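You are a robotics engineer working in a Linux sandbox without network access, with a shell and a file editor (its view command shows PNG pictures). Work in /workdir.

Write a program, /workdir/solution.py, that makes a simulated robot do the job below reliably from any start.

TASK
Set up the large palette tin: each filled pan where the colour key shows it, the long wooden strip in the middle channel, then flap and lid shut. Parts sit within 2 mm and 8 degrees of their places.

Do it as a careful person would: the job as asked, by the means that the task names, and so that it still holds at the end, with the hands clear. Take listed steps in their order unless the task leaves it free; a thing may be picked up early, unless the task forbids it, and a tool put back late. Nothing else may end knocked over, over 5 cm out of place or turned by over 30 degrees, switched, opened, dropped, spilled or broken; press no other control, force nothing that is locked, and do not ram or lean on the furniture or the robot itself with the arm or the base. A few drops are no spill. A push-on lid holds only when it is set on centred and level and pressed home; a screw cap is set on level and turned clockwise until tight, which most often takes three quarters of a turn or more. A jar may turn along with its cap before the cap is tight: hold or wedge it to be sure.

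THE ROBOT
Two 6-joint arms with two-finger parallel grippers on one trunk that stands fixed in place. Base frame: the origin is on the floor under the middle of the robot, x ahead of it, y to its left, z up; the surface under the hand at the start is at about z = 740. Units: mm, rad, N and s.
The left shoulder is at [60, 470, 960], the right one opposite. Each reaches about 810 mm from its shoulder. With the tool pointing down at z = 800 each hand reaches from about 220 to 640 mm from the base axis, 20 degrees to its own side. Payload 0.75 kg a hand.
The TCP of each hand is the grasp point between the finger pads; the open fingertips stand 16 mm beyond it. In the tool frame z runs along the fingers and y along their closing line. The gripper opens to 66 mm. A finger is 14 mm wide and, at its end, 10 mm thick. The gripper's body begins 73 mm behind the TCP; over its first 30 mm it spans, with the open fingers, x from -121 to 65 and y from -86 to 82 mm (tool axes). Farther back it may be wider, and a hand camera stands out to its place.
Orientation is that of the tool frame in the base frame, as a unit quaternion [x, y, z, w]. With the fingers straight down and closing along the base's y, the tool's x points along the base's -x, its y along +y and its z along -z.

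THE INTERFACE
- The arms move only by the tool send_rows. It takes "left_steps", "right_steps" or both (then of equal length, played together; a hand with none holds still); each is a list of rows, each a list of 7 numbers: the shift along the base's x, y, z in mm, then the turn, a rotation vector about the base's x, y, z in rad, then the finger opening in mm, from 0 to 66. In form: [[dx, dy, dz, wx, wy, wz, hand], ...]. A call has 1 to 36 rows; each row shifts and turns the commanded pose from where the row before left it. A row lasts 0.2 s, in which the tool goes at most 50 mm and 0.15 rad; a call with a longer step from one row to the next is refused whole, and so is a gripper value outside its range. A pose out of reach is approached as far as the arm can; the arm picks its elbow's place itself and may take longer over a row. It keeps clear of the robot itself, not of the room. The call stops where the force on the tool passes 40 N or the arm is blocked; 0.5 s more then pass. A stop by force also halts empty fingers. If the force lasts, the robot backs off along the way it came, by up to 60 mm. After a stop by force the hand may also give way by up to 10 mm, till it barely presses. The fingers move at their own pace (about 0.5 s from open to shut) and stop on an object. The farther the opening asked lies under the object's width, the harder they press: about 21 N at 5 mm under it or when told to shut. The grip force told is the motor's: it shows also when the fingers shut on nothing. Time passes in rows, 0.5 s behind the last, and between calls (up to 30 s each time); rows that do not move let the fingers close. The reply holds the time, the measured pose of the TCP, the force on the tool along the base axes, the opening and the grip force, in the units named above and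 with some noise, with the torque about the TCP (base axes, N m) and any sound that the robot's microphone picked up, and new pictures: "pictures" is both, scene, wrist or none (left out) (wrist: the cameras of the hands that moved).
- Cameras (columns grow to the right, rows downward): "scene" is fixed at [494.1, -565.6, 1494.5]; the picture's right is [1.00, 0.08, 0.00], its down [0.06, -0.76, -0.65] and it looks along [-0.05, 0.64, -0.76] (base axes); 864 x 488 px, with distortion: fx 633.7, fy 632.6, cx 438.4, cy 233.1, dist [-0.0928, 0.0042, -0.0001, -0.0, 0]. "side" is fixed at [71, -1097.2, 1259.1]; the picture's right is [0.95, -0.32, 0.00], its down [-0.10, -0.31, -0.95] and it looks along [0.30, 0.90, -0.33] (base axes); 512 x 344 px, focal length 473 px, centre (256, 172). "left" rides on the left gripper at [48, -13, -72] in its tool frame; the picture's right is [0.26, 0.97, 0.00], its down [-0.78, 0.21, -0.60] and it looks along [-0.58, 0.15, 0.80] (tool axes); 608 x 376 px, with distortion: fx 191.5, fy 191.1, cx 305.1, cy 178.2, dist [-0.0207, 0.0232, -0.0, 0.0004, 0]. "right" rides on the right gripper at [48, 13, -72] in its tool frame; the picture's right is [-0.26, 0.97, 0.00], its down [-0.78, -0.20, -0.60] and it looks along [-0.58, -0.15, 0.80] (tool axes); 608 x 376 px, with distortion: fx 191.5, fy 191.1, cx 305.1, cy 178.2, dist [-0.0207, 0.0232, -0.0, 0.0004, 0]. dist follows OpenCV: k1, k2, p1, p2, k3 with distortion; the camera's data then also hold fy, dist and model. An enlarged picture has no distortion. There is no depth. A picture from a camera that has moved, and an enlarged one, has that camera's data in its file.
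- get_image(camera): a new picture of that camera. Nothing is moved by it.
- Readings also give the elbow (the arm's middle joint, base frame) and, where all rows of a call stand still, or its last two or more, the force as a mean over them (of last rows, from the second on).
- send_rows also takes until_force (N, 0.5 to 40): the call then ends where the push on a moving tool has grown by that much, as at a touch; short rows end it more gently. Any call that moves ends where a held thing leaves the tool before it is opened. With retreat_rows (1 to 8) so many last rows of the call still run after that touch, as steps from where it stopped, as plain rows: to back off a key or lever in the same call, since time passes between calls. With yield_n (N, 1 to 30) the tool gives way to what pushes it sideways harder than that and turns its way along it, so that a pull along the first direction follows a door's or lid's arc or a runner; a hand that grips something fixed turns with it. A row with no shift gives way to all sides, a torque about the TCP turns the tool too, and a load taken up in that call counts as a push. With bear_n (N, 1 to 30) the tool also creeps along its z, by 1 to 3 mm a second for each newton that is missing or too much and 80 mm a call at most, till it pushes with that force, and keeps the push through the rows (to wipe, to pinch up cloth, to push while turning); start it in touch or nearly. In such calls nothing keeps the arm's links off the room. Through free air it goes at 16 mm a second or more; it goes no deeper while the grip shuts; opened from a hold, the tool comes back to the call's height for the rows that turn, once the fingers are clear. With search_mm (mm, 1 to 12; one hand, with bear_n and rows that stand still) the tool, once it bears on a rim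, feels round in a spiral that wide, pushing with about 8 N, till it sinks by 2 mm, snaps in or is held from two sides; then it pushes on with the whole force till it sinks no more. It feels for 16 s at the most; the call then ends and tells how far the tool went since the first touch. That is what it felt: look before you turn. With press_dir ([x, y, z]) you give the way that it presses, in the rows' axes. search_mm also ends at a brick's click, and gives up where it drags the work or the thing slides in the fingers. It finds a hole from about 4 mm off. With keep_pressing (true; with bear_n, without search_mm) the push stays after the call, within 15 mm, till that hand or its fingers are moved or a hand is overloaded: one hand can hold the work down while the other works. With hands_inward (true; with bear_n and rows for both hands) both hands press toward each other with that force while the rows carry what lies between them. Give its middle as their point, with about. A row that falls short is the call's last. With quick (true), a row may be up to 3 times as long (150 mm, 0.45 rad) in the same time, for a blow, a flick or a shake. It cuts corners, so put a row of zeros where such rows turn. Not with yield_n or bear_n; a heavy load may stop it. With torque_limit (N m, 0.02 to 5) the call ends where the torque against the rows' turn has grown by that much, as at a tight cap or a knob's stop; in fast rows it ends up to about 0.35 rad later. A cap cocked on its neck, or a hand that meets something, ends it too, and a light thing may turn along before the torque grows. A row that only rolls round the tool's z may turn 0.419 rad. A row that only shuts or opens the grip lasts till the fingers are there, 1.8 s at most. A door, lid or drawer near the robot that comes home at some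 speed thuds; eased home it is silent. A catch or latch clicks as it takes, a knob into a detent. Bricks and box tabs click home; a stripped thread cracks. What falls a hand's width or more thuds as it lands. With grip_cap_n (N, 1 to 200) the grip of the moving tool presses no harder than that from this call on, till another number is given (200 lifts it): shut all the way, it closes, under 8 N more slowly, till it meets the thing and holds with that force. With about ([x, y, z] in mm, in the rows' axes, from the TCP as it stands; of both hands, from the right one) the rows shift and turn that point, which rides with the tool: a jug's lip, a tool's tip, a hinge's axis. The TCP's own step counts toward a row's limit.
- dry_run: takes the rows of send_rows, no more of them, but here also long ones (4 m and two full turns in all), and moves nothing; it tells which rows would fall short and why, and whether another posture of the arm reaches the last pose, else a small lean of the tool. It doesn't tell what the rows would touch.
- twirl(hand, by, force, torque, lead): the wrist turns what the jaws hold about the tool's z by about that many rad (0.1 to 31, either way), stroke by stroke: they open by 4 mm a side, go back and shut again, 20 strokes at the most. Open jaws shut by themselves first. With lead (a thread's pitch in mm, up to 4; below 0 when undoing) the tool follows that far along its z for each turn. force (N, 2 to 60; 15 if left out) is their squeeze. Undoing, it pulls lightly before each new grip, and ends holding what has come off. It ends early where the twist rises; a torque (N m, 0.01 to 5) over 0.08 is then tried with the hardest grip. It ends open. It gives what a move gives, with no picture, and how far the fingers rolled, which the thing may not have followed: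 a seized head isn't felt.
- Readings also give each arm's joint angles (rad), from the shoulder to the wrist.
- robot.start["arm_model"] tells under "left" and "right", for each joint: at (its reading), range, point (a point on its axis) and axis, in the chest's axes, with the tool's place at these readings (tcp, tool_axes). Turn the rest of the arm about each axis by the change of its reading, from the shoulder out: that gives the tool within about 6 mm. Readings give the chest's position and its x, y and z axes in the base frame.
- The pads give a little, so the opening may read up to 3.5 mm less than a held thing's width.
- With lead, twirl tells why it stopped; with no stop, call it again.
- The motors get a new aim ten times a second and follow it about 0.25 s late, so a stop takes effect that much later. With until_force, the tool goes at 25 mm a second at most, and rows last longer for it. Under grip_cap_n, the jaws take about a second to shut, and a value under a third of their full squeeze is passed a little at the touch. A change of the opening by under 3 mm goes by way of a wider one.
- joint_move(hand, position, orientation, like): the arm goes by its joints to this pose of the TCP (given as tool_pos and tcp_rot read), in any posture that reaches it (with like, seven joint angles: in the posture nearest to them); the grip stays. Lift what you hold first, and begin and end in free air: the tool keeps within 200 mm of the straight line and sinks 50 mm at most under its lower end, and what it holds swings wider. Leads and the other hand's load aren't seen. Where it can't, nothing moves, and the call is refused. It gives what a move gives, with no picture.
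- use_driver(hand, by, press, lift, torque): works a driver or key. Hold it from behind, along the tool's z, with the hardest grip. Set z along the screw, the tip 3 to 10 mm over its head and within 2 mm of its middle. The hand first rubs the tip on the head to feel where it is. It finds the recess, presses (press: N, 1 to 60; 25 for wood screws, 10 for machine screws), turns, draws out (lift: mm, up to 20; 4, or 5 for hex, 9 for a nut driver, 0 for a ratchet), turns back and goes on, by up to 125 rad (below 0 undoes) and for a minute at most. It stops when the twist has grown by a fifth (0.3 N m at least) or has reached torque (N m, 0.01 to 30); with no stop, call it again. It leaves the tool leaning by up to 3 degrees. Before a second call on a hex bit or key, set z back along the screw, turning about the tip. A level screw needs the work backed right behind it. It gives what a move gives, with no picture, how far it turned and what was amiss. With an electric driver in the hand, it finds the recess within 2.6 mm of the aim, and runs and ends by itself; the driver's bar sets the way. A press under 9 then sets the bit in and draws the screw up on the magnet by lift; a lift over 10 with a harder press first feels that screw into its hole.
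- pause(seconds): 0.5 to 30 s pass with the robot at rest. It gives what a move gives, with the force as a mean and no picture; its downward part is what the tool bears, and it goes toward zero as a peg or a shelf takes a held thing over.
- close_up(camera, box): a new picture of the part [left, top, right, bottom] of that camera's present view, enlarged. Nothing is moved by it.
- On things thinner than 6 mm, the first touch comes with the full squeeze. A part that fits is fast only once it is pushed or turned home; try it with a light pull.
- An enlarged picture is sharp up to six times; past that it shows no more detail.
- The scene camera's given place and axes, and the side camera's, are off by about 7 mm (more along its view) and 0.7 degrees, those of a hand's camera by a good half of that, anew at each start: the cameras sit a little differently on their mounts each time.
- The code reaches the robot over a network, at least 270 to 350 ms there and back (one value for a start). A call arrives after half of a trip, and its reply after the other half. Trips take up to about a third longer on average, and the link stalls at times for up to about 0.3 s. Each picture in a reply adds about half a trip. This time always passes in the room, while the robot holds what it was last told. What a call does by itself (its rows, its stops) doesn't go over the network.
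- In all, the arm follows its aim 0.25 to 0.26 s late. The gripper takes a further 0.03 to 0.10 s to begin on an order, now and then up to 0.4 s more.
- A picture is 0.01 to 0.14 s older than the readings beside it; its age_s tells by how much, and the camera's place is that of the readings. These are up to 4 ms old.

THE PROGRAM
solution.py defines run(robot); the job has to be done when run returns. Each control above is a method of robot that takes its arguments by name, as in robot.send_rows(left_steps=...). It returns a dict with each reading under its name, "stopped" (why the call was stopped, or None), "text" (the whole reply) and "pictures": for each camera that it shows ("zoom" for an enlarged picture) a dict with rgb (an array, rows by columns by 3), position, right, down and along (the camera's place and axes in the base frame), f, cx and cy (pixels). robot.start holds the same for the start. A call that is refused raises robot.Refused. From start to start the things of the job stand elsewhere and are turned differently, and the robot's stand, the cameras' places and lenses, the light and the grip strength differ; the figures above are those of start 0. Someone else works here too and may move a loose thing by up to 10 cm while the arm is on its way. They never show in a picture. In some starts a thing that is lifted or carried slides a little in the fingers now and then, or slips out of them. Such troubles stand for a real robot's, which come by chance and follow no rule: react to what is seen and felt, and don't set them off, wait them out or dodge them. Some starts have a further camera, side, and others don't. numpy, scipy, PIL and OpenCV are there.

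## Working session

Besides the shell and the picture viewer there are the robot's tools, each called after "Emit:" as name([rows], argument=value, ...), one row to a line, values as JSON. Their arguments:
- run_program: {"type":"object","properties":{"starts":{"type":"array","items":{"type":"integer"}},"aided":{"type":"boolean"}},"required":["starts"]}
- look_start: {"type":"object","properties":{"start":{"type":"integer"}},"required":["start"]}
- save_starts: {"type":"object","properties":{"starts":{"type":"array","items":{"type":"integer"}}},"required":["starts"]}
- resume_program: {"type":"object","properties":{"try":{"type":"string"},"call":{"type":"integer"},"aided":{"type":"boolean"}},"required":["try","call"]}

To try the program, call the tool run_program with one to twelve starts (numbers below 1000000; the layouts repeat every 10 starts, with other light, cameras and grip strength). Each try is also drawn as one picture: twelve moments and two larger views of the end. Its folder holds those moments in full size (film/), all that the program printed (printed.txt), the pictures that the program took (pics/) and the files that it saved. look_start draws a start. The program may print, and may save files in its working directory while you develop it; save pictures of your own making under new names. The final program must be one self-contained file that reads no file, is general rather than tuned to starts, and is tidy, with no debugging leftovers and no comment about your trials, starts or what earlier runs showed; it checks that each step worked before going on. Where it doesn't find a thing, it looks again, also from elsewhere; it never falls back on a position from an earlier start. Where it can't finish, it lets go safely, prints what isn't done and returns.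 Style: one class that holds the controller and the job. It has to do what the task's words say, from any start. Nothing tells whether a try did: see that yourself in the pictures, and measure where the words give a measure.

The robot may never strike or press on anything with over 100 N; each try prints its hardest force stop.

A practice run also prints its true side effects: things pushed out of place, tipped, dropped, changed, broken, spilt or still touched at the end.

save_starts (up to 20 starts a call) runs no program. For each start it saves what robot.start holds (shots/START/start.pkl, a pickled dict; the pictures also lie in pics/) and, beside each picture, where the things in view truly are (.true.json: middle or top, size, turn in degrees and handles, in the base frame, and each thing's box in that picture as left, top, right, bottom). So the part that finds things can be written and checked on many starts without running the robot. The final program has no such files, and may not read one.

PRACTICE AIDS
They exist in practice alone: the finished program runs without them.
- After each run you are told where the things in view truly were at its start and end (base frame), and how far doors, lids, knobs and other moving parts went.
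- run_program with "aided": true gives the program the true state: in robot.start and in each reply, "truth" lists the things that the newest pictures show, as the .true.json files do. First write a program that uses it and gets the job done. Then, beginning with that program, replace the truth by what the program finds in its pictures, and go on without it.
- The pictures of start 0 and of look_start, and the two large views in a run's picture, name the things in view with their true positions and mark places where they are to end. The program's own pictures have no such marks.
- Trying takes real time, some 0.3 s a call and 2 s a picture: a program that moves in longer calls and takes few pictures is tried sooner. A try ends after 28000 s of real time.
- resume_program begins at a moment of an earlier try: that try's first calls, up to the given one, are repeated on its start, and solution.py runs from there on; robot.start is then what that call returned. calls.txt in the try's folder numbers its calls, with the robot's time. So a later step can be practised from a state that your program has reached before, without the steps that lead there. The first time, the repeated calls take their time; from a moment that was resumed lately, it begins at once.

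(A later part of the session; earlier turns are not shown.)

```bash
cd /workdir && cat src/p8_leaves.py src/p9_job.py; cat exp/dev.py exp/y7.py
```

```text
    # ---- The flap and the lid ---------------------------------------------------------------------

    def leaf_plan(self, name, hand, steps):
        """A hand's way through these steps (leaf's angle, pose in the tin's frame, gap), with its cost.

        None if the arm can't follow them, or if the hand would touch anything but the leaf.
        """
        tin, other = self.tin(), "lid" if name == "flap" else "flap"
        fixed = moved(tin, (TIN_BODY, self.leaf_box(other))) + [part_box(t.pose, t.half) for t in self.loose]
        path = np.array([self.motors_for(hand, tin @ local) for _, local, _ in steps])
        if len(path) < 2 or not in_range(path) or np.abs(np.diff(path, axis=0)).max() > 0.7:
            return None
        for angle, local, gap in steps:
            if not (self.room_clear(tin @ local, gap, LOW_BODY + 4) and self.things_clear(tin @ local, gap, fixed, 0.5)
                    and body_clear(local, [self.leaf_box(name, angle)])):
                return None
        return SimpleNamespace(hand=hand, steps=steps, cost=max(awkwardness(q) for q in path))

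    def best_leaf_plan(self, name, ways, steps_of):
        """The plainest plan among these ways to handle a leaf."""
        best = None
        for way in ways:
            way.name = (name, self.angle[name] == 0, way.side, way.radius)
            way.cost += self.attempts[way.name]
        for way in sorted(ways, key=lambda way: way.cost):
            if best is not None and way.cost >= best.cost:
                break
            steps = steps_of(way)
            for plan in filter(None, (self.leaf_plan(name, hand, steps) for hand in HANDS)):
                if best is None or plan.cost + way.cost < best.cost:
                    best, plan.cost, plan.way = plan, plan.cost + way.cost, way
        if best is None:
            raise RuntimeError(f"neither hand can swing the {name}")
        return best

    def straddling(self, name, end):
        """The plan to swing a leaf to an angle, its side edge lying on the lower of the open fingers.

        From lying open, the leaf has room under it for a fingertip alone. So the hand leans far, and crowds
        the edge as it goes, lest that creep off.
        """
        raising = self.angle[name] == 0

        def steps_of(way):
            steps, depth = [], 26.0
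            for angle in np.linspace(self.angle[name], end, round(abs(end - self.angle[name]) / 0.1) + 2):
                while depth > 5:
                    t, gap = straddle(name, way, angle, depth, self.LIFT_GAP * raising)
                    fingers = finger_boxes(t, gap)
                    if (gap <= OPEN and min(corners(box)[:, 2].min() for box in fingers[:2]) > 1
                            and separation(fingers, [TIN_BODY]) > 1.5):
                        steps.append((angle, shifted(t, (0, -way.side * self.DRIFT * angle * raising, 0)), gap))
                        break
                    depth -= 0.6 if depth < 14 else 2
            return steps

        leans = self.LEANS if raising else (0.58, 0.5, 0.7)
        ways = [SimpleNamespace(side=side, radius=radius, flip=flip, roll=roll,
                                axis=unit((np.tan(skew), -side * np.sin(lean), -np.cos(lean))),
                                cost=abs(radius - 70) / 40 + 2 * (1 - roll) + 2 * abs(skew) + 8 * abs(lean - leans[0]))
                for side, radius, flip, roll, skew, lean in product(
                    self.SIDES, (70, 82, 56, 42), (1, -1), (1, 0.7), (0, 0.2, -0.2, 0.4, -0.4), leans)]
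        return self.best_leaf_plan(name, ways, steps_of)

    LIFT_GAP, DRIFT, LEANS, SIDES = 54, 8, (0.76, 0.68, 0.6), (1, -1)

    def pinching(self):
        """The plan to raise the lid by its side wall, for it lies too low to get a finger under it."""
        def steps_of(way):
            return [(u * UPRIGHT, pinch(way, u * UPRIGHT, way.first + u * (way.last - way.first)), 16)
                    for u in np.linspace(0, 1, 18)]

        ways = [SimpleNamespace(side=side, radius=radius, heading=heading, first=first, last=last, lean=lean,
                                cost=abs(radius - 80) / 40 + 2 * abs(first - 0.1) + 2 * abs(last - 1.15) + 5 * lean)
                for side, radius, heading, first, last, lean in product(
                    (1, -1), (80, 62, 45), (0, np.pi), (0.1, 0.3, 0.5), (1.15, 0.95, 0.8), (0, 0.15, 0.3))]
        return self.best_leaf_plan("lid", ways, steps_of)

    def approach(self, plan, offset):
        """Take a hand to where its plan starts, but for an offset, and check the tin's place from there.

        Returns whether it got there and the tin still stands where the plan has it.
        """
        tin, (_, first, _) = self.tin(), plan.steps[0]
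        self.attempts[plan.way.name] += 1
        if not self.travel(plan.hand, shifted(tin @ first, offset)):
            return False
        view = self.view_of(plan.hand, square(self.tool(plan.hand) @ pose(position=FINGERTIP), 90, 110))
        self.see_tin(view)
        return np.linalg.norm((self.tin() @ first - tin @ first)[:3, 3]) < 8

    def play(self, plan, gaps):
        """Take the hand through a plan's steps, with or without their gaps."""
        path = [self.motors_for(plan.hand, self.tin() @ local) for _, local, _ in plan.steps]
        return self.follow(plan.hand, path, 3, [gap for _, _, gap in plan.steps] if gaps else ())

    def withdraw(self, hand):
        """Draw the fingers back off a standing leaf."""
        self.go(hand, self.tool(hand) @ pose(position=(0, 0, -45)), step=6)

    def raise_leaf(self, name):
        """Stand a leaf up, pinching it so lightly that it can turn between the pads. Returns the hand."""
        plan = self.pinching() if name == "lid" else self.straddling(name, UPRIGHT)
        hand, (_, first, gap) = plan.hand, plan.steps[0]
        aside = self.tin()[:3, 1] * 9 * plan.way.side * (name == "flap")
        self.gap[hand] = gap
        if not self.approach(plan, aside + 36 * UP):
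            return hand
        entry = shifted(self.tin() @ first, aside)
        if self.lower(hand, entry, 12, 1.5) and self.too_high(hand, entry) < 3:
            if name == "flap":
                self.go(hand, self.tin() @ first, step=3)
            else:
                self.set_gap(hand, 0, grip_cap_n=2)
            self.play(plan, gaps=False)
            self.set_gap(hand, OPEN if name == "flap" else 22, grip_cap_n=200)
            self.angle[name] = UPRIGHT
            self.withdraw(hand)
        else:
            self.rise(hand)
        return hand

    def lower_leaf(self, name, end):
        """Ease a standing leaf to an angle between the open fingers. Returns the hand."""
        plan = self.straddling(name, end)
        hand, first, last = plan.hand, plan.steps[0][1], plan.steps[-1][1]
        self.gap[hand] = 56
        if self.approach(plan, -58 * (self.tin() @ first)[:3, 2]) and self.go(hand, self.tin() @ first, step=8):
            self.play(plan, gaps=True)
            self.angle[name] = end
            if end == UPRIGHT:
                self.set_gap(hand, 40)
                self.withdraw(hand)
            else:
                self.go(hand, self.tin() @ shifted(last, (0, 14 * plan.way.side, -6 * (end > 0))), step=1.5)
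                self.rise(hand)
        return hand

    def see_leaf(self, hand, name):
        """Look along a leaf's hinge, and note where the tin is and at what angle the leaf stands."""
        leaf, tin = LEAVES[name], self.tin()
        point = apply(tin, (leaf.hinge[0], 0, 35))
        bearing = self.bearing(hand, point)
        heading = bearing + wrap(yaw_of(tin) + np.pi / 2 - bearing, np.pi)
        expected, self.angle[name] = self.angle[name], UPRIGHT
        if not self.look_from(hand, point, 290, heading, 0.35):
            raise RuntimeError(f"the {name} could not be looked at")
        view = self.view_of(hand, square(flat_pose(*point, yaw_of(tin)), 125, 105), margin=3)
        self.angle[name] = expected
        self.see_tin(view)
        self.angle[name] = leaf_angle(view, self.tin(), name)

    def set_leaf(self, name, goal):
        """Bring a leaf to lie open, to stand or to lie shut."""
        for _ in range(7):
            if abs(self.angle[name] - goal) < 0.22:
                return
            if self.angle[name] > 2.4:
                break
            hand = self.raise_leaf(name) if self.angle[name] == 0 else self.lower_leaf(name, goal)
            self.see_leaf(hand, name)
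        raise RuntimeError(f"the {name} could not be swung")

    def press_lid(self):
        """Press the shut lid home near its free edge."""
        point = apply(self.tin() @ swing("lid", np.pi), (LEAVES["lid"].high[0] - 20, 0, LEAVES["lid"].low[2]))
        touch = self.touch(point, np.zeros(3), 0.0, [])
        if touch is not None:
            self.press(touch)

    # ---- The job ----------------------------------------------------------------------------------

    def due(self):
        """The known parts whose turn it is: the pans, and the strip once they are all in."""
        pans_in = all(place in self.seated for place in self.key)
        return [thing for thing in self.loose if thing.place is not None and self.attempts[thing.place] < 14
                and (thing.half == PAN or pans_in)]

    def under_flap(self, thing):
        _, low, high = self.leaf_box("flap", 0)
        return on_table(thing.pose) and separation([part_box(thing.pose, thing.half)],
                                                   [(self.tin(), low * (1, 1, 0), high)]) < 6

    def next_move(self):
        """The next part to handle and its move, or None. What lies astray in the tin comes first."""
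        due = self.due()
        astray = [thing for thing in due if not on_table(thing.pose)]
        in_the_open = [thing for thing in due if not self.under_flap(thing)]
        for things, plan in ((astray, self.homing_move), (astray, self.seating_move), (astray, self.relay_move),
                             (astray, self.freeing_move), (due, self.seating_move), (due, self.relay_move),
                             (in_the_open, self.freeing_move)):
            moves = []
            for thing in things:
                move = plan(thing)
                if move is not None:
                    moves.append((thing, move))
                    if move.cost < 2.5:
                        break
            if moves:
                return min(moves, key=lambda pair: pair[1].cost)
        return None

    def carry_out(self, thing, move):
        """Make a move, and see where the part has come to lie."""
        self.attempts.update((thing.place, move.name))
        move.action(thing, move)
        self.follow_up(move.hand, thing)

    def follow_up(self, hand, thing):
        """Find a part where it should be, or else wherever it is."""
        self.forget(thing)
        if not self.locate(hand, thing, thing.pose[:3, 3]):
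            self.survey()
            self.search_on_tin(thing)

    def known(self, place):
        return place in self.seated or any(thing.place == place for thing in self.loose)

    def search_on_tin(self, thing):
        """Look for a missing part in the tin and on its leaves."""
        for x, y in product((0, -97, 105), (-40, 40)):
            point = apply(self.tin(), (x, y, 0))
            if self.known(thing.place) or self.locate(self.nearest(point), thing, point):
                return

    def search_everywhere(self):
        """Look farther out on the table, and on the tin, for the parts that are missing."""
        self.survey(lanes=(260, 90))
        for place in SEATS:
            half = STRIP if place == "strip" else PAN
            self.search_on_tin(SimpleNamespace(place=place, half=half, tint=self.key.get(place, 0)))

    def clear_under_flap(self):
        """Stand the flap up, move what lies under it out into the open, and lay it back."""
        if all(map(self.known, SEATS)) and not any(map(self.under_flap, self.loose)):
            return
        self.set_leaf("flap", UPRIGHT)
        for side in (-1, 1):
            point = apply(self.tin(), (-100, 40 * side, 0))
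            self.scan(self.nearest(point), point, yaw_of(self.tin()), 240)
        self.map_table()
        self.assign()
        for _ in range(12):
            covered = [thing for thing in self.loose if thing.place is not None and self.under_flap(thing)]
            moves = ((thing, plan(thing)) for plan in (self.relay_move, self.freeing_move) for thing in covered)
            choice = next((pair for pair in moves if pair[1] is not None), None)
            if choice is None:
                break
            self.carry_out(*choice)
        self.set_leaf("flap", 0.0)

    def all_sit(self):
        """Whether every part is in its place, by a fresh look at them all."""
        if len(self.seated) == len(SEATS):
            hand = self.nearest(self.tin()[:3, 3])
            views = self.two_views(hand, apply(self.tin(), (0, 0, 14)), 85)
            for thing in list(self.seated.values()):
                thing.pose = self.seat(thing.place)
                if not views or self.fit_seated(views, thing).share < 0.75:
                    self.follow_up(hand, thing)
        return len(self.seated) == len(SEATS)

    def fill(self):
        """Put the pans and then the strip into the tin."""
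        remedies = [self.clear_under_flap, self.search_everywhere] * 3
        while not self.all_sit():
            choice = self.next_move()
            if choice is not None:
                self.carry_out(*choice)
            elif remedies:
                remedies.pop(0)()
            else:
                raise RuntimeError("some parts could not be found or seated")

    def prepare(self):
        """Calibrate both arms, read the key and find the parts."""
        for hand in HANDS:
            self.anchor(hand, PARKED[hand])
        for hand in HANDS:
            self.calibrate(hand)
        self.read_key()
        self.survey()

    def shut(self):
        """Shut the flap and then the lid."""
        for name in LEAVES:
            self.set_leaf(name, np.pi)
        self.press_lid()

    def work(self):
        self.prepare()
        self.fill()
        self.shut()
        for hand in HANDS:
            self.park(hand)


import pickle, time as _time, traceback
np.set_printoptions(precision=1, suppress=True, linewidth=170)
LOG = []
_out = open('dev.txt', 'w')
_print = print
def print(*a): _print(*a, file=_out, flush=True)
_fit_pose = fit_pose


class Spy:
    def __init__(s, robot): s.now = None; s.r = robot; s.start = robot.start; s.Refused = robot.Refused; s.n = 0; s.truth = {}; s.last = None; s.take(robot.start)
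    def take(s, r):
        if r.get('truth'): s.now = r['truth']
    def __getattr__(s, k):
        f = getattr(s.r, k)
        def g(**a):
            s.n += 1; r = f(**a); s.take(r); s.last = r
            if r.get('stopped') or 'out of reach' in r['text']: print('  !! call', s.n, k, r.get('stopped'), r['text'][:300].replace('\n', ' | '))
            snd = [l for l in r['text'].split('\n') if 'sound' in l.lower() or 'heard' in l.lower()]
            if snd: print('  ~ call', s.n, snd)
            return r
        return g


class Dev(PaletteJob):
    def __init__(s, robot):
        super().__init__(Spy(robot))
    def say(s, *a): print(f"[{s.reading['time']:.0f}s #{s.robot.n}]", *a)
    def view_of(s, hand, points, margin=1.5):
        v = super().view_of(hand, points, margin); v.n = s.robot.n
        LOG.append(dict(n=v.n, hand=hand, motors=v.motors, state=s.state.copy(), gap=s.reading[hand + '_finger_gap'], angle=dict(s.angle),
                        seated=list(s.seated), held=s.held[hand] and dict(vars(s.held[hand])), truth=getattr(s.robot, 'now', None), points=np.array(points)))
        return v
    def dump(s):
        pickle.dump(dict(log=LOG, state=s.state, doubt=s.doubt, mount=s.nominal_mount, shoulder=s.shoulder, key=s.key, ground=s.ground.astype(np.float16), bare=s.bare,
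                         loose=[vars(t) for t in s.loose], foot=s.card_foot), open('log.pkl', 'wb'))


def run(robot):
    job = DEV(robot)
    try: job.experiment()
    except Exception: print(traceback.format_exc()[-1500:]); _print('EXC')
    finally: job.dump()


def d6(d): return f"{d[:3, 3]} {rotvec(d) * 57.3}"


class DEV(Dev):
    SHOTS = True
    def carry_out(s, thing, move):
        if hasattr(move, 'way'):
            s.way = move.way
            s.say('MOVE', thing.place, thing.pose[:3, 3], move.hand, 'w', move.way.width, 'lean', move.way.lean, 'gap', move.gap, 'c %.1f' % move.cost, 'seat' if move.seating else move.target[:2, 3])
        else:
            s.say('DRAG', thing.place, thing.pose[:3, 3], move.name, 'c %.1f' % move.cost, (move.last - move.first)[:3, 3])
        super().carry_out(thing, move)
    def pick(s, thing, move):
        ok = super().pick(thing, move)
        if not ok: s.say('  pick failed', s.reading[move.hand + '_finger_gap'])
        return ok
    def refit(s, hand, thing, at):
        r = super().refit(hand, thing, at)
        if r is None: s.say('  refit None')
        elif np.abs(difference(r, at)[:3]).max() > 3: s.say('  refit', difference(r, at)[:3])
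        return r
    def settle(s, *a, **k):
        ok = super().settle(*a, **k)
        if not ok: s.say('  settle failed')
        return ok
    def travel(s, hand, end):
        ok = super().travel(hand, end)
        if not ok: s.say('  travel failed', end[:3, 3])
        return ok
    def check_hold(s, hand):
        old = s.held[hand].hold; super().check_hold(hand); d = inverse(old) @ s.held[hand].hold
        if old is s.held[hand].hold: s.say('  hold unseen')
        elif np.abs(d[:3, 3]).max() > 0.7 or np.abs(rotvec(d)).max() > 0.04: s.say('  hold', d6(d))
    def tin_near(s, hand, place):
        r = super().tin_near(hand, place); s.near = r
        if r is None: s.say('  tin not seen')
        return r
    def see_tin(s, view, search=False):
        n, old = s.stands, s.stands and s.tin(); r = super().see_tin(view, search)
        if s.stands != n: s.say('  NEW STAND', s.state[-3:] * (1, 1, 57.3), n and difference(s.tin(), old)[:2])
        return r
    def find_tin(s, hand):
        s.say('  find_tin', hand); super().find_tin(hand)
    def let_go(s, hand, opening):
        th = s.held[hand]
        if opening < 10:
            d = inverse((s.tin() if s.near is None else s.near) @ SEATS[th.place]) @ s.tool(hand) @ th.hold; d = min(both_ways(d), key=lambda t: -t[0, 0])
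            s.say('  release', d6(d))
        super().let_go(hand, opening)
    def put_aside(s, hand):
        s.say('  PUT ASIDE', s.holding(hand)); super().put_aside(hand)
    def locate(s, hand, thing, point):
        r = super().locate(hand, thing, point)
        s.say('  locate', thing.place, r, 'SEATED' if thing.place in s.seated else r and (d6(s.off_seat(thing)) if s.in_tin(thing.pose) else thing.pose[:3, 3]))
        return r
    def survey(s, *a, **k):
        super().survey(*a, **k); s.say('SURVEY', len(s.loose), [t.place for t in s.loose], 'foot', s.card_foot, 'dt', [t.place is not None and t.half == PAN and round(float(np.linalg.norm(t.tint - s.key[t.place]))) for t in s.loose])
    def play(s, plan, gaps):
        s.say('LEAF', plan.hand, 'c %.1f' % plan.cost, {k: v if k == 'name' else np.round(v, 2).tolist() for k, v in vars(plan.way).items()}, difference(s.tool(plan.hand), s.tin() @ plan.steps[0][1])[:3], s.reading[plan.hand + '_finger_gap'])
        r = super().play(plan, gaps); s.shot(); return r
    def see_leaf(s, hand, name):
        super().see_leaf(hand, name); s.say('  see_leaf', name, '%.0f' % np.degrees(s.angle[name])); s.shot()
    def all_sit(s):
        n = len(s.seated); r = super().all_sit()
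        if n == 15: s.say('ALL_SIT', r); s.shot()
        return r
    def shot(s):
        if s.SHOTS:
            r = s.robot.close_up(camera='scene', box=[250, 90, 630, 370]); s.say('   shot', [(t['name'][-4:], t.get('now'), t['centre']) for t in r.get('truth') or [] if 'tin' in t['name']])
    def experiment(s):
        s.work(); s.shot(); s.say('DONE')
```

```bash
cd /workdir && cat off.py tt.py sc.py t32.py t35.py; cat exp/y8.py; ls runs | tail -30
```

```text
# offline harness: rebuild views of a dev run
import pickle,glob,json,sys,os
src=''.join(open(f).read() for f in sorted(glob.glob('/workdir/src/p[1-9]_*.py')))
exec(src)
from ov import load
np.set_printoptions(precision=2,suppress=True,linewidth=170)
def openrun(d):
    d=d if '/' in d else glob.glob('/workdir/runs/'+d+'*')[0]
    R=pickle.load(open(d+'/log.pkl','rb')); F=sorted(glob.glob(d+'/pics/*zoom.png'),key=lambda f:int(os.path.basename(f).split('_')[0]))
    F=[f for f in F if json.load(open(f[:-3]+'json'))['position'][2]<1200]
    job=PaletteJob.__new__(PaletteJob); job.shoulder=R['shoulder']; job.nominal_mount=R['mount']; job.state=R['state']; job.doubt=R['doubt']; job.key=R['key']
    job.loose=[]; job.seated={}; job.angle={n:0. for n in LEAVES}; job.held={h:None for h in HANDS}; job.sightings=[]; job.attempts=Counter(); job.card_foot=R['foot']
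    job.ground=R['ground'].astype(float); job.bare=R['bare']; job.R=R
    for l,f in zip(R['log'],F): l['file']=f
    return job,R['log']
def getview(job,l,margin=1.5,own=False):
    if own: job.state=l['state']
    v=make_view(load(l['file']),job.camera(l['hand'],l['motors'])); v.hand,v.motors=l['hand'],l['motors']; job.angle=dict(l['angle'])
    job.seated={k:SimpleNamespace(half=STRIP if k=='strip' else PAN,place=k,seat=SEATS[k]) for k in l['seated']}
    if margin:
        for backs in ((0,50),(50,80)):
            for f in finger_points(l['gap'],backs): cover(v,apply(job.tool(v.hand,v.motors),f),margin)
    return v
def at_of(l,z=740):
    p=l['points']; c=p.mean(0); d=p[2]-p[0]
    return flat_pose(c[0],c[1],z,np.arctan2(d[1],d[0]))
def bgr(v,scale=1): return cv2.resize(v.rgb[...,::-1].astype(np.uint8),None,fx=scale,fy=scale,interpolation=cv2.INTER_CUBIC)
def dots(im,v,P,scale=1,col=(0,255,0),r=12):
    P=P[:,0] if P.ndim==3 else P
    for u in project(v,P):
        if abs(u).max()<3000: cv2.circle(im,tuple(int(round(x)) for x in ((u+.5)*scale-.5)*16),r,col,-1,cv2.LINE_AA,4)
    return im
def tile(ims,cols,out='/workdir/my/m.png'):
    h=max(i.shape[0] for i in ims); w=max(i.shape[1] for i in ims)
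    W=np.zeros((h*((len(ims)+cols-1)//cols),w*cols,3),np.uint8)
    for k,i in enumerate(ims): W[k//cols*h:k//cols*h+i.shape[0],k%cols*w:k%cols*w+i.shape[1]]=i
    cv2.imwrite(out,W)
def truth(k):
    T={}
    for f in glob.glob(f'/workdir/shots/{k%10}/pics/*.true.json'):
        for t in json.load(open(f))['things']: T[(t['name'],tuple(t['centre']))]=t
    return list(T.values())
def setseated(job,l):
    job.seated={k:SimpleNamespace(half=STRIP if k=='strip' else PAN,place=k,seat=SEATS[k]) for k in l['seated']}
def heldcover(job,v,l):
    if l['held']:
        th=SimpleNamespace(**l['held']); cover(v,corners(part_box(job.tool(v.hand,v.motors)@th.hold,th.half)),1.5)
def overlay(v,t,edges,scale=1,ch='pale',reach=3,im=None):
    E=placed(t,edges); us,px,nr,sl=match_edges(v,E,reach,ch); miss=np.linalg.norm(px-project(v,E[:,0]),axis=1)
    ok=(sl>0)&(miss<1.5); im=bgr(v,scale) if im is None else im
    dots(im,v,E[us&ok],scale,(0,255,0),14); dots(im,v,E[us&~ok],scale,(0,0,255),14); return im
# tin's true place over the views of a dev run
import pickle,glob,sys
for d in sorted(glob.glob('/workdir/runs/'+sys.argv[1]+'*')):
    L=pickle.load(open(d+'/log.pkl','rb'))['log']; last=None; out=[]
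    for l in L:
        t=[t for t in l['truth'] or [] if t['name']=='large palette tin']
        if t:
            c=(t[0]['centre'][0],t[0]['centre'][1],t[0]['yaw'])
            if c!=last: out.append(f"#{prev if last else 0}-{l['n']} {c}")
            last=c; prev=l['n']
    print(d[-12:],' '.join(out))
# montage of the scene-camera zooms of a run: python3 sc.py RUN first last [scale cols]
import glob,json,cv2,sys,numpy as np
d=glob.glob('/workdir/runs/'+sys.argv[1]+'*')[0]; a,b=int(sys.argv[2]),int(sys.argv[3]); sc=float(sys.argv[4]) if len(sys.argv)>4 else .4; c=int(sys.argv[5]) if len(sys.argv)>5 else 3
F=sorted(glob.glob(d+'/pics/*zoom.png'),key=lambda f:int(f.split('/')[-1].split('_')[0]))
S=[f for f in F if json.load(open(f[:-3]+'json'))['position'][2]>1200]; print(len(S))
ims=[cv2.resize(cv2.imread(f),None,fx=sc,fy=sc,interpolation=cv2.INTER_AREA) for f in S[a:b]]
h,w=ims[0].shape[:2]; W=np.zeros((h*((len(ims)+c-1)//c),w*c,3),np.uint8)
for k,i in enumerate(ims): W[k//c*h:k//c*h+h,k%c*w:k%c*w+w]=i
cv2.imwrite('/workdir/my/m.png',W)
exec(open('off.py').read())
ims=[]
for r,ns in (('024_start14',(64,76,289,303,314)),('024_start18',(68,96,144,155)),('023_start11',(358,)),('023_start12',(666,680))):
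    job,L=openrun(r); by={l['n']:l for l in L}
    for n in ns:
        v=getview(job,by[n],3,own=True); im=bgr(v,.6); cv2.putText(im,f'{r[-2:]} {n}',(3,14),0,.5,(0,255,0)); ims.append(im)
tile(ims,4)
exec(open('off.py').read())
ims=[]
for r in ('022_start0','023_start10'):
    job,L=openrun(r); n0=50 if r[2]=='2' else 52
    for l in [l for l in L if n0-16<l['n']<=n0]:
        v=getview(job,l,own=True); c=l['points'].mean(0)
        top=top_view(v,750,c,175,.7); P=strip_places(top)
        out=[]
        for rating,t in P:
            fit=fit_part([v],STRIP,shifted(t,(0,0,-10)),(3,3,1.5,.006,.006,.12),(3,3,2),moved(job.tin(),job.tin_boxes()))
            out.append((round(float(rating),2),t[:2,3].round(),round(fit.share,2)))
        print(r,l['n'],c[:2].round(),out)
        if c[1]>0 and 380<c[0]<500:
            red,green,blue=np.moveaxis(top.rgb+10,2,0); wood=(red>1.35*blue)&(green>.6*red)&(green<.9*red)&top.valid
            im=(top.rgb[...,::-1]*(.4+.6*top.valid[...,None])).astype(np.uint8); im2=im.copy(); im2[wood]=(255,0,255)
            ims+= [cv2.resize(np.hstack([im,im2]),None,fx=.7,fy=.7)]
tile(ims,2)


class DEV(DEV):
    def carry_on(s): pass
    def play(s, plan, gaps):
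        r = super().play(plan, gaps)
        s.say('  end', difference(s.tool(plan.hand), s.tin() @ plan.steps[-1][1])[:3])
        s.robot.get_image(camera=plan.hand)
        return r
    def see_leaf(s, hand, name):
        super().see_leaf(hand, name)
        f = [t for t in s.robot.last.get('truth') or [] if name in t['name']]
        if f:
            true = np.radians(180 - f[0]['now']); s.say('  TRUE', name, 180 - f[0]['now'])
            if abs(true - s.angle[name]) > 0.2: s.say('  MISREAD'); s.angle[name] = 0.0 if true < 0.1 else true
    def experiment(s):
        s.prepare()
        for drift, lean, side in ((8, .76, 1), (8, .76, -1), (0, .76, 1), (0, .76, -1), (14, .76, 1), (14, .76, -1), (8, .6, 1), (8, .6, -1)):
            s.DRIFT, s.LEANS, s.SIDES = drift, (lean, lean - .06), (side,); s.attempts.clear()
            s.say('TRY', drift, lean, side)
            try:
                s.see_leaf(s.raise_leaf('flap'), 'flap')
                s.SIDES = (1, -1)
                s.set_leaf('flap', 0.0)
            except RuntimeError as e: s.say(e)
            if s.angle['flap'] > 2.4: break
        s.DRIFT, s.LEANS, s.SIDES = 8, (.76, .68, .6), (1, -1)
        s.shut(); s.shot()
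        for h in HANDS: s.park(h)
        s.shot()
002_start0
003_start0
004_start0
005_start0
006_start0
007_start0
008_start0
009_start0
010_start0
011_start0
012_start0
013_start0
014_start0
015_start0
015_start1
015_start2
015_start8
016_start0
017_start0
018_start0
019_start0
020_start0
021_start0
022_start0
023_start10
023_start11
023_start12
024_start14
024_start18
```

```bash
cd /workdir && cat runs/023_start12/dev.txt | cut -c1-200 | head -150
```

```text
[4s #2]   find_tin left
[8s #4]   NEW STAND [ 404.6 -168.9   -1.6] 0
[33s #15]   find_tin right
[70s #31]   find_tin right
[118s #50] SURVEY 15 [3, 8, 10, 2, 11, 12, 5, 1, 9, 7, 13, 4, 0, 'strip', 6] foot 614.0 dt [5, 4, 4, 7, 2, 5, 5, 7, 5, 6, 7, 6, 5, False, 6]
[118s #50] MOVE 3 [ 254.2 -227.5  740. ] right w 19.0 lean -14 gap 25.0 c 2.4 seat
[144s #61]   hold [-0.5  0.2  1. ] [ 0.7 -0.4  0.4]
[154s #66]   release [-0.5 -0.9  2.8] [-1.4 -0.2  0. ]
[166s #72]   locate 3 True SEATED
[166s #72] MOVE 8 [ 365.5 -296.9  740. ] right w 19.0 lean 0 gap 31.0 c 0.3 seat
[186s #82]   hold [ 1.2 -0.   0.1] [ 0.6 -0.6 -0.1]
[194s #86]   release [-0.9  0.2  1.2] [0.1 0.4 0.2]
[206s #92]   locate 8 True SEATED
[206s #92] MOVE 10 [ 298.1 -273.2  740. ] right w 30.0 lean -7 gap 42.0 c 1.7 seat
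[228s #102]   hold [-0.1 -0.1 -2.6] [0.7 0.7 0.1]
[243s #109]   release [-0.8 -0.1  8.2] [ 0.   0.3 -0.1]
[254s #115]   locate 10 True SEATED
[254s #115] MOVE 2 [ 305.5 -323.4  740. ] right w 19.0 lean -7 gap 31.0 c 1.1 seat
[283s #128]   tin not seen
[301s #139]   release [ 0.2 -0.6  6. ] [ 0.7 -0.5  0. ]
[308s #143]   NEW STAND [ 419.4 -171.2    1.5] [-0.5 -3.3]
[312s #145]   locate 2 True SEATED
[312s #145] MOVE 11 [ 454.1 -328.1  740. ] right w 19.0 lean 0 gap 31.0 c 1.1 seat
[343s #160]   release [-0.5 -0.5  8. ] [-1.9  0.4 -0. ]
[354s #166]   locate 11 False False
[354s #166]   find_tin right
[394s #181]   NEW STAND [ 418.9 -164.8    1.6] [-0.2  5.3]
[403s #185] SURVEY 10 [5, 12, 1, 7, 9, 13, 4, 0, 'strip', 6] foot 614.0 dt [8, 5, 5, 6, 6, 8, 5, 5, False, 6]
[418s #190]   locate 11 True [ 0.2 -3.2  2.5] [-18.   -0.4   3.9]
[418s #190] DRAG 11 [ 444.7 -190.1  744.8] ('right', 0, 0) c 0.0 [-1.1 10.   0. ]
[440s #199]   locate 11 True SEATED
[440s #199] MOVE 5 [ 534.3 -276.4  740. ] right w 19.0 lean 0 gap 31.0 c 0.2 seat
[459s #208]   hold [ 0.9  0.1 -1.3] [ 0.7 -0.5 -0.1]
[469s #213]   release [0.1 0.  2. ] [-0.4 -0.2  0.3]
[480s #219]   locate 5 True SEATED
[480s #219] MOVE 12 [ 565. -329.  740.] right w 19.0 lean 7 gap 31.0 c 1.1 seat
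[499s #228]   hold [ 0.9  0.5 -0.7] [ 2.6 -0.7 -0.1]
[509s #233]   release [-0.  -0.7  5.5] [-1.9  0.3 -0.1]
[521s #239]   locate 12 True SEATED
[521s #239] MOVE 1 [ 586.1 -281.3  740. ] right w 30.0 lean 0 gap 42.0 c 2.1 seat
[546s #248]   NEW STAND [ 419.8 -160.4    1.6] [0.3 3.6]
[561s #256]   release [-0.   0.4 10.7] [-0.2  0.  -0.1]
[568s #260]   NEW STAND [ 412.6 -159.     3.7] [-7.5  1.3]
[572s #262]   locate 1 True SEATED
[572s #262] MOVE 7 [339.8 -22.1 740. ] right w 19.0 lean 0 gap 31.0 c 1.7 seat
[603s #277]   release [ 0.1  0.4 13.1] [-0.3  0.2  0.1]
[614s #283]   locate 7 True SEATED
[614s #283] MOVE 9 [272.7  29.  740. ] right w 19.0 lean 0 gap 31.0 c 1.1 seat
[637s #294]   hold [-0.4  0.1  0.8] [ 0.3  1.  -0.2]
[647s #299]   release [-0.4 -0.3  7.6] [ 0.1 -0.2 -0.1]
[654s #303]   NEW STAND [ 412.5 -155.3    3.7] [0.3 3.6]
[658s #305]   locate 9 True SEATED
[658s #305] MOVE 13 [242.5 -22.7 740. ] right w 19.0 lean 7 gap 31.0 c 1.7 seat
[693s #319]   release [ 0.1 -0.1 10.6] [-1.5  0.  -0.2]
[704s #325]   locate 13 True SEATED
[704s #325] MOVE 0 [386.4  33.8 740. ] right w 19.0 lean -14 gap 31.0 c 2.1 seat
[737s #340]   release [ 0.4  0.2 13.5] [0.2 0.2 0.3]
[749s #346]   locate 0 True SEATED
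[749s #346] MOVE 4 [469.9  41.6 740. ] right w 30.0 lean 26 gap 42.0 c 3.2 seat
[771s #355]   tin not seen
[774s #358]   hold [-0.3  1.4  0.4] [1.8 0.7 0.3]
[781s #361]   tin not seen
[781s #362]   hold [-0.2  0.9  0.3] [3.8 1.1 1.1]
[784s #363]   release [-1.3  2.2 13.3] [3.7 1.2 0.9]
[796s #369]   locate 4 False False
[796s #369]   find_tin right
[802s #371]   NEW STAND [ 402.6 -155.2    1.3] [-9.  -0.3]
[845s #388] SURVEY 2 ['strip', 6] foot 614.0 dt [False, 6]
[859s #393]   locate 4 True [26.  37.7  2.5] [-12.6 -12.4  89.3]
[859s #393] MOVE 4 [ 402.5 -139.2  744.8] right w 30.0 lean 14 gap 42.0 c 2.5 seat
[869s #395]   refit None
[869s #395]   pick failed 41.9
[880s #399]   locate 4 False False
[880s #399]   find_tin right
[930s #418] SURVEY 2 ['strip', 6] foot 614.0 dt [False, 6]
[944s #423]   locate 4 True [64.8 10.9 15.8] [-5.5 20.5 61. ]
[944s #423] MOVE 4 [ 442.  -165.1  758.1] right w 19.0 lean 7 gap 31.0 c 1.1 seat
[951s #425]   refit None
[951s #425]   pick failed 31.0
[959s #429]   locate 4 False False
[959s #429]   find_tin right
[1007s #448] SURVEY 2 ['strip', 6] foot 614.0 dt [False, 6]
[1021s #453]   locate 4 False False
[1031s #457]   locate 4 True [77.5 89.9 11.6] [ 17.4   1.8 -76.1]
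[1031s #457] MOVE 4 [453.1 -85.7 753.9] right w 19.0 lean -14 gap 31.0 c 1.4 seat
[1039s #459]   refit None
[1039s #459]   pick failed 31.0
[1048s #463]   locate 4 False False
[1048s #463]   find_tin right
[1095s #482] SURVEY 2 ['strip', 6] foot 614.0 dt [False, 5]
[1109s #487]   locate 4 False False
[1120s #491]   locate 4 False False
[1130s #495]   locate 4 False False
[1140s #499]   locate 4 True SEATED
[1140s #499] DRAG 6 [579.8   6.4 740. ] ('left', 15, 0.7) c 5.5 [-46.  46.   0.]
[1180s #513]   locate 6 True [547.1  42.2 740. ]
[1180s #513] MOVE 6 [547.1  42.2 740. ] left w 19.0 lean 26 gap 31.0 c 3.5 [326.  -8.]
[1231s #531]   locate 6 True [323.7  -7.9 740. ]
[1231s #531] MOVE 6 [323.7  -7.9 740. ] right w 19.0 lean 0 gap 31.0 c 1.7 seat
[1243s #534]   refit None
[1243s #534]   pick failed 31.0
[1251s #538]   locate 6 True [324.4  -7.4 740. ]
[1251s #538] MOVE 6 [324.4  -7.4 740. ] right w 19.0 lean -7 gap 31.0 c 1.7 seat
[1271s #546]   tin not seen
[1274s #549]   hold [0.6 0.5 1.7] [ 2.1 -8.5  1.1]
[1278s #551]   tin not seen
[1278s #552]   hold [-0.4  0.4  0.3] [ 2.9  1.2 -0.6]
[1287s #556]   tin not seen
[1287s #557]   hold [-1.6 -1.  -1. ] [-5.2  8.1 -1.2]
[1303s #564]   tin not seen
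[1303s #565]   hold [1.3 0.4 0.8] [ 1.6 -6.9  0.8]
[1312s #569]   tin not seen
[1314s #571]   release [-2.  -0.3 10.8] [ 0.5 -0.2  0.1]
[1326s #577]   locate 6 False False
[1326s #577]   find_tin right
[1373s #596] SURVEY 1 ['strip'] foot 614.0 dt [False]
[1390s #601]   locate 6 True SEATED
[1390s #601] MOVE strip [488.2 -44.1 740. ] right w 15.0 lean -14 gap 27.0 c 1.6 seat
[1422s #614]   hold [-0.1 -3.3  0.2] [ 0.3 -0.8  0.1]
[1429s #618]   hold [-0.   2.6  0.4] [-0.6  0.  -0. ]
[1452s #628]   release [-1.2  0.3  7.4] [-0.3  0.2 -0.1]
[1464s #634]   locate strip True SEATED
[1481s #642]   locate 7 True SEATED
[1490s #646]   locate 6 True SEATED
[1500s #650]   locate strip True SEATED
[1500s #650] ALL_SIT True
[1500s #651]    shot [(' tin', None, [408.0, -157.0, 748.0])]
[1529s #660] LEAF left c 0.4 {'side': 1, 'radius': 70, 'flip': 1, 'roll': 1, 'axis': [0.0, -0.5, -0.87], 'cost': 0.24, 'name': ('flap', True, 1, 70)} [ 3.2 -0.8  0.2] 19.2
[1536s #662]    shot [(' tin', None, [410.0, -163.0, 748.0])]
[1548s #666]   NEW STAND [ 405.6 -163.7    5.4] [ 3.3 -6.4]
[1548s #666]   see_leaf flap 0
[1548s #667]    shot [(' tin', None, [410.0, -163.0, 748.0])]
[1569s #674] LEAF right c 0.3 {'side': -1, 'radius': 70, 'flip': 1, 'roll': 1, 'axis': [0.0, 0.5, -0.87], 'cost': 0.24, 'name': ('flap', True, -1, 70)} [5.2 3.5 2.4] 0.0
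[1575s #676]    shot [(' tin', None, [415.0, -154.0, 748.0])]
[1587s #680]   NEW STAND [ 410.2 -155.1    1.4] [5.4 9.4]
[1587s #680]   see_leaf flap 0
[1587s #681]    shot [(' tin', None, [415.0, -154.0, 748.0])]
[1612s #688] LEAF left c 0.7 {'side': 1, 'radius': 82, 'flip': 1, 'roll': 1, 'axis': [0.0, -0.5, -0.87], 'cost': 0.54, 'name': ('flap', True, 1, 82)} [ 2.  -0.1  0.5] 18.7
[1618s #690]    shot [(' tin', None, [418.0, -160.0, 748.0])]
[1630s #694]   NEW STAND [ 413.  -160.6    5.1] [ 2.7 -5.6]
[1630s #694]   see_leaf flap 0
[1630s #695]    shot [(' tin', None, [418.0, -160.0, 748.0])]
[1656s #703] LEAF right c 0.7 {'side': -1, 'radius': 82, 'flip': 1, 'roll': 1, 'axis': [0.0, 0.5, -0.87], 'cost': 0.54, 'name': ('flap', True, -1, 82)} [4.1 4.2 1.5] 14.8
[1662s #705]    shot [(' tin', None, [421.0, -153.0, 748.0])]
[1673s #709]   NEW STAND [ 416.3 -154.5    1.4] [3.9 6.5]
[1673s #709]   see_leaf flap 0
[1673s #710]    shot [(' tin', None, [421.0, -153.0, 748.0])]
[1697s #717] LEAF left c 0.7 {'side': 1, 'radius': 56, 'flip': 1, 'roll': 1, 'axis': [0.0, -0.5, -0.87], 'cost': 0.59, 'name': ('flap', True, 1, 56)} [2.  0.  0.3] 19.5
[1703s #719]    shot [(' tin', None, [425.0, -160.0, 748.0])]
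[1716s #723]   NEW STAND [ 419.6 -161.6    5.5] [ 3.2 -7.3]
```

```bash
cd /workdir && python3 t32.py && cat runs/024_start14/dev.txt | cut -c1-170 | tail -45
```

```text
[640s #253] LEAF left c 0.2 {'side': 1, 'radius': 70, 'flip': 1, 'roll': 1, 'axis': [0.0, -0.55, -0.84], 'cost': 0.0, 'name': ('flap', np.False_, 1, 70)} [ 0.3  1.5 -1.4]
[645s #255]    shot [(' tin', None, [422.0, -49.0, 748.0])]
[645s #255]   end [-0.7 -0.9 -1.3]
[657s #260]   NEW STAND [426.  -43.3  -1.6] [-0.8 -2.1]
[657s #260]   see_leaf flap 0
[657s #261]    shot [(' tin', None, [422.0, -49.0, 748.0])]
[674s #267] LEAF left c 0.1 {'side': 1, 'radius': 70, 'flip': 1, 'roll': 1, 'axis': [0.0, -0.69, -0.72], 'cost': 0.0, 'name': ('flap', True, 1, 70)} [2.3 0.2 0. ] 54.3
[679s #269]    shot [(' tin', None, [424.0, -55.0, 748.0])]
[679s #269]   end [ 1.4 -1.7 -4. ]
[694s #275]   NEW STAND [428.  -48.3   1.4] [ 2.  -4.5]
[694s #275]   see_leaf flap 84
[694s #276]    shot [(' tin', None, [424.0, -55.0, 748.0])]
[708s #280] LEAF right c 0.0 {'side': -1, 'radius': 70, 'flip': -1, 'roll': 1, 'axis': [0.0, 0.55, -0.84], 'cost': 0.0, 'name': ('flap', np.False_, -1, 70)} [-0.3 -1.4  1
[714s #282]    shot [(' tin', None, [431.0, -58.0, 752.0])]
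[714s #282]   end [-2.1  2.2  1.1]
  !! call 285 send_rows stopped in row 9 (right hand): the held thing left the tool; the commanded pose is now the measured one time: 721.3 | left_tool_pos: [311.0, 348.6
  ~ call 286 ['heard: thud']
[729s #289]   NEW STAND [436.2 -61.   -3. ] [  8.3 -12.4]
[729s #289]   see_leaf flap 174
[729s #290]    shot [(' tin', None, [434.0, -66.0, 748.0])]
[749s #296] LEAF right c 0.4 {'side': -1, 'radius': 80, 'heading': 3.14, 'first': 0.3, 'last': 1.15, 'lean': 0, 'cost': 0.4, 'name': ('lid', True, -1, 80)} [-0.3  0.7  1.
[754s #298]    shot [(' tin', None, [426.0, -69.0, 748.0])]
[754s #298]   end [ 3.2 -4.1 -3.4]
[766s #303]   see_leaf lid 96
[766s #304]    shot [(' tin', None, [426.0, -69.0, 748.0])]
[779s #307] LEAF right c 0.9 {'side': -1, 'radius': 82, 'flip': 1, 'roll': 0.7, 'axis': [0.0, 0.55, -0.84], 'cost': 0.9, 'name': ('lid', np.False_, -1, 82)} [ 0.5 -2.7 -3
[784s #309]    shot [(' tin', None, [426.0, -67.0, 748.0])]
[784s #309]   end [ 0.9 -2.7 -2.7]
  ~ call 311 ['heard: click']
[796s #314]   see_leaf lid 164
[796s #315]    shot [(' tin', None, [426.0, -67.0, 748.0])]
Traceback (most recent call last):
  File "solution.py", line 1976, in run
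    try: job.experiment()
         ~~~~~~~~~~~~~~^^
  File "solution.py", line 2079, in experiment
    s.shut(); s.shot()
    ~~~~~~^^
  File "solution.py", line 1925, in shut
    self.set_leaf(name, np.pi)
    ~~~~~~~~~~~~~^^^^^^^^^^^^^
  File "solution.py", line 1800, in set_leaf
    raise RuntimeError(f"the {name} could not be swung")
RuntimeError: the lid could not be swung
```

View /workdir/my/m.png

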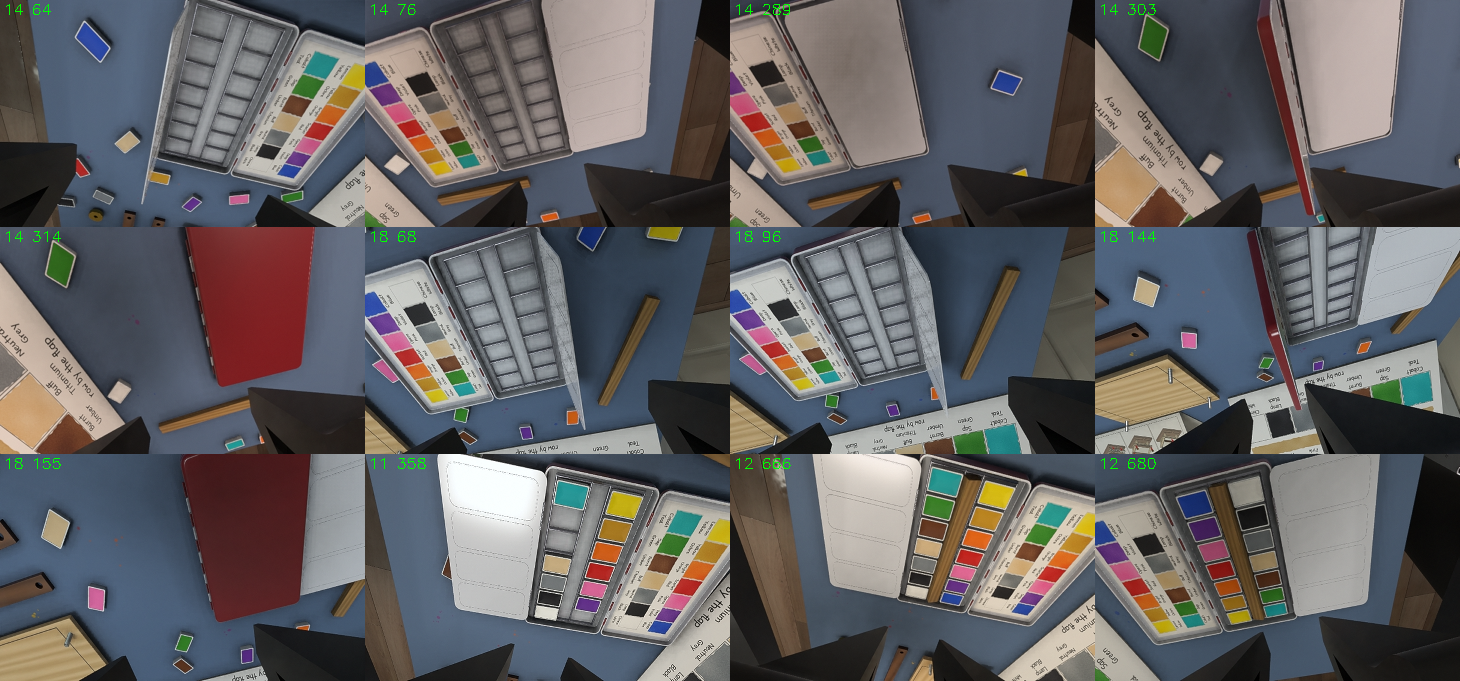

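```bash
cd /workdir; cat t30.py t31.py
```

```text
exec(open('off.py').read())
import time
def fake(k,turn=0):
    job,L=openrun('runs/015_start0'); T=truth(k); job.state=np.zeros(27)
    tin=[t for t in T if t['name']=='large palette tin'][0]; job.state[24:]=*tin['centre'][:2],np.radians(tin['yaw']+90)
    job.card_foot={3:660,8:634}.get(k,626); job.loose=[]
    for t in T:
        if 'pan' in t['name'] or 'strip' in t['name']:
            job.loose.append(SimpleNamespace(pose=flat_pose(*t['centre'][:2],740,np.radians(t['yaw']+90)),half=PAN if 'pan' in t['name'] else STRIP,place='strip'))
    x,y=GROUND[...,0],GROUND[...,1]-tin['centre'][1]; job.bare=(x>215)&(x<job.card_foot)&(y<220)&(y>-215)
    job.key={i:0 for i in range(14)}
    return job
def show(m):
    if m is None: return 'None'
    if not hasattr(m,'way'): return f"DRAG {m.hand[0]} c{m.cost:.1f} {(m.last-m.first)[:2,3].round()}"
    return f"{m.hand[0]}{m.cost:.1f}/{m.way.lean}/{m.way.width:.0f}"+('' if m.seating else f'->{m.target[:2,3].round().astype(int)}')
def do(job,t,m):
    job.attempts.update((t.place,m.name))
    if not hasattr(m,'way'): t.pose=m.last@inverse(m.first)@t.pose; t.pose=flat_pose(*t.pose[:2,3],740,yaw_of(t.pose))
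    elif m.seating: job.forget(t); job.seated[t.place]=t
    else: t.pose=m.target
if __name__=='__main__':
  for k in map(int,sys.argv[1:]):
    job=fake(k); rng=np.random.default_rng(k); pl=list(rng.permutation(14)); t00=time.time(); out=[]
    for t in job.loose:
        if t.half==PAN: t.place=int(pl.pop())
    job.key={t.place:0 for t in job.loose if t.half==PAN}
    while job.loose:
        c=job.next_move()
        if c is None:
            job.angle['flap']=UPRIGHT; any_=False
            for _ in range(12):
                covered=[t for t in job.loose if job.under_flap(t)]
                moves=((t,plan(t)) for plan in (job.relay_move,job.freeing_move) for t in covered)
                c=next((p for p in moves if p[1] is not None),None)
                if c is None: break
                do(job,*c); any_=True; out.append('FLAP '+show(c[1]))
            job.angle['flap']=0.
            if not any_: out.append('STUCK '+str([t.pose[:2,3].tolist() for t in job.loose])); break
            continue
        t,m=c; out.append(('S ' if t.half==STRIP else '')+show(m)); do(job,t,m)
        if len(out)>40: break
    print(k,f'{time.time()-t00:.0f}s',len(out),' '.join(out),flush=True)
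exec(open('t30.py').read().split("if __name__")[0])
for k in range(10):
    job=fake(k); out=[]
    for side in (1,-1):
        job.SIDES=(side,); job.angle['flap']=0.; t0=time.time()
        try:
            p=job.straddling('flap',UPRIGHT); out.append(f"{p.hand[0]} c{p.cost:.1f} r{p.way.radius} f{p.way.flip} ro{p.way.roll} ax{p.way.axis} {time.time()-t0:.0f}s")
        except RuntimeError as e: out.append(f'none {time.time()-t0:.0f}s')
    print(k,out)
```

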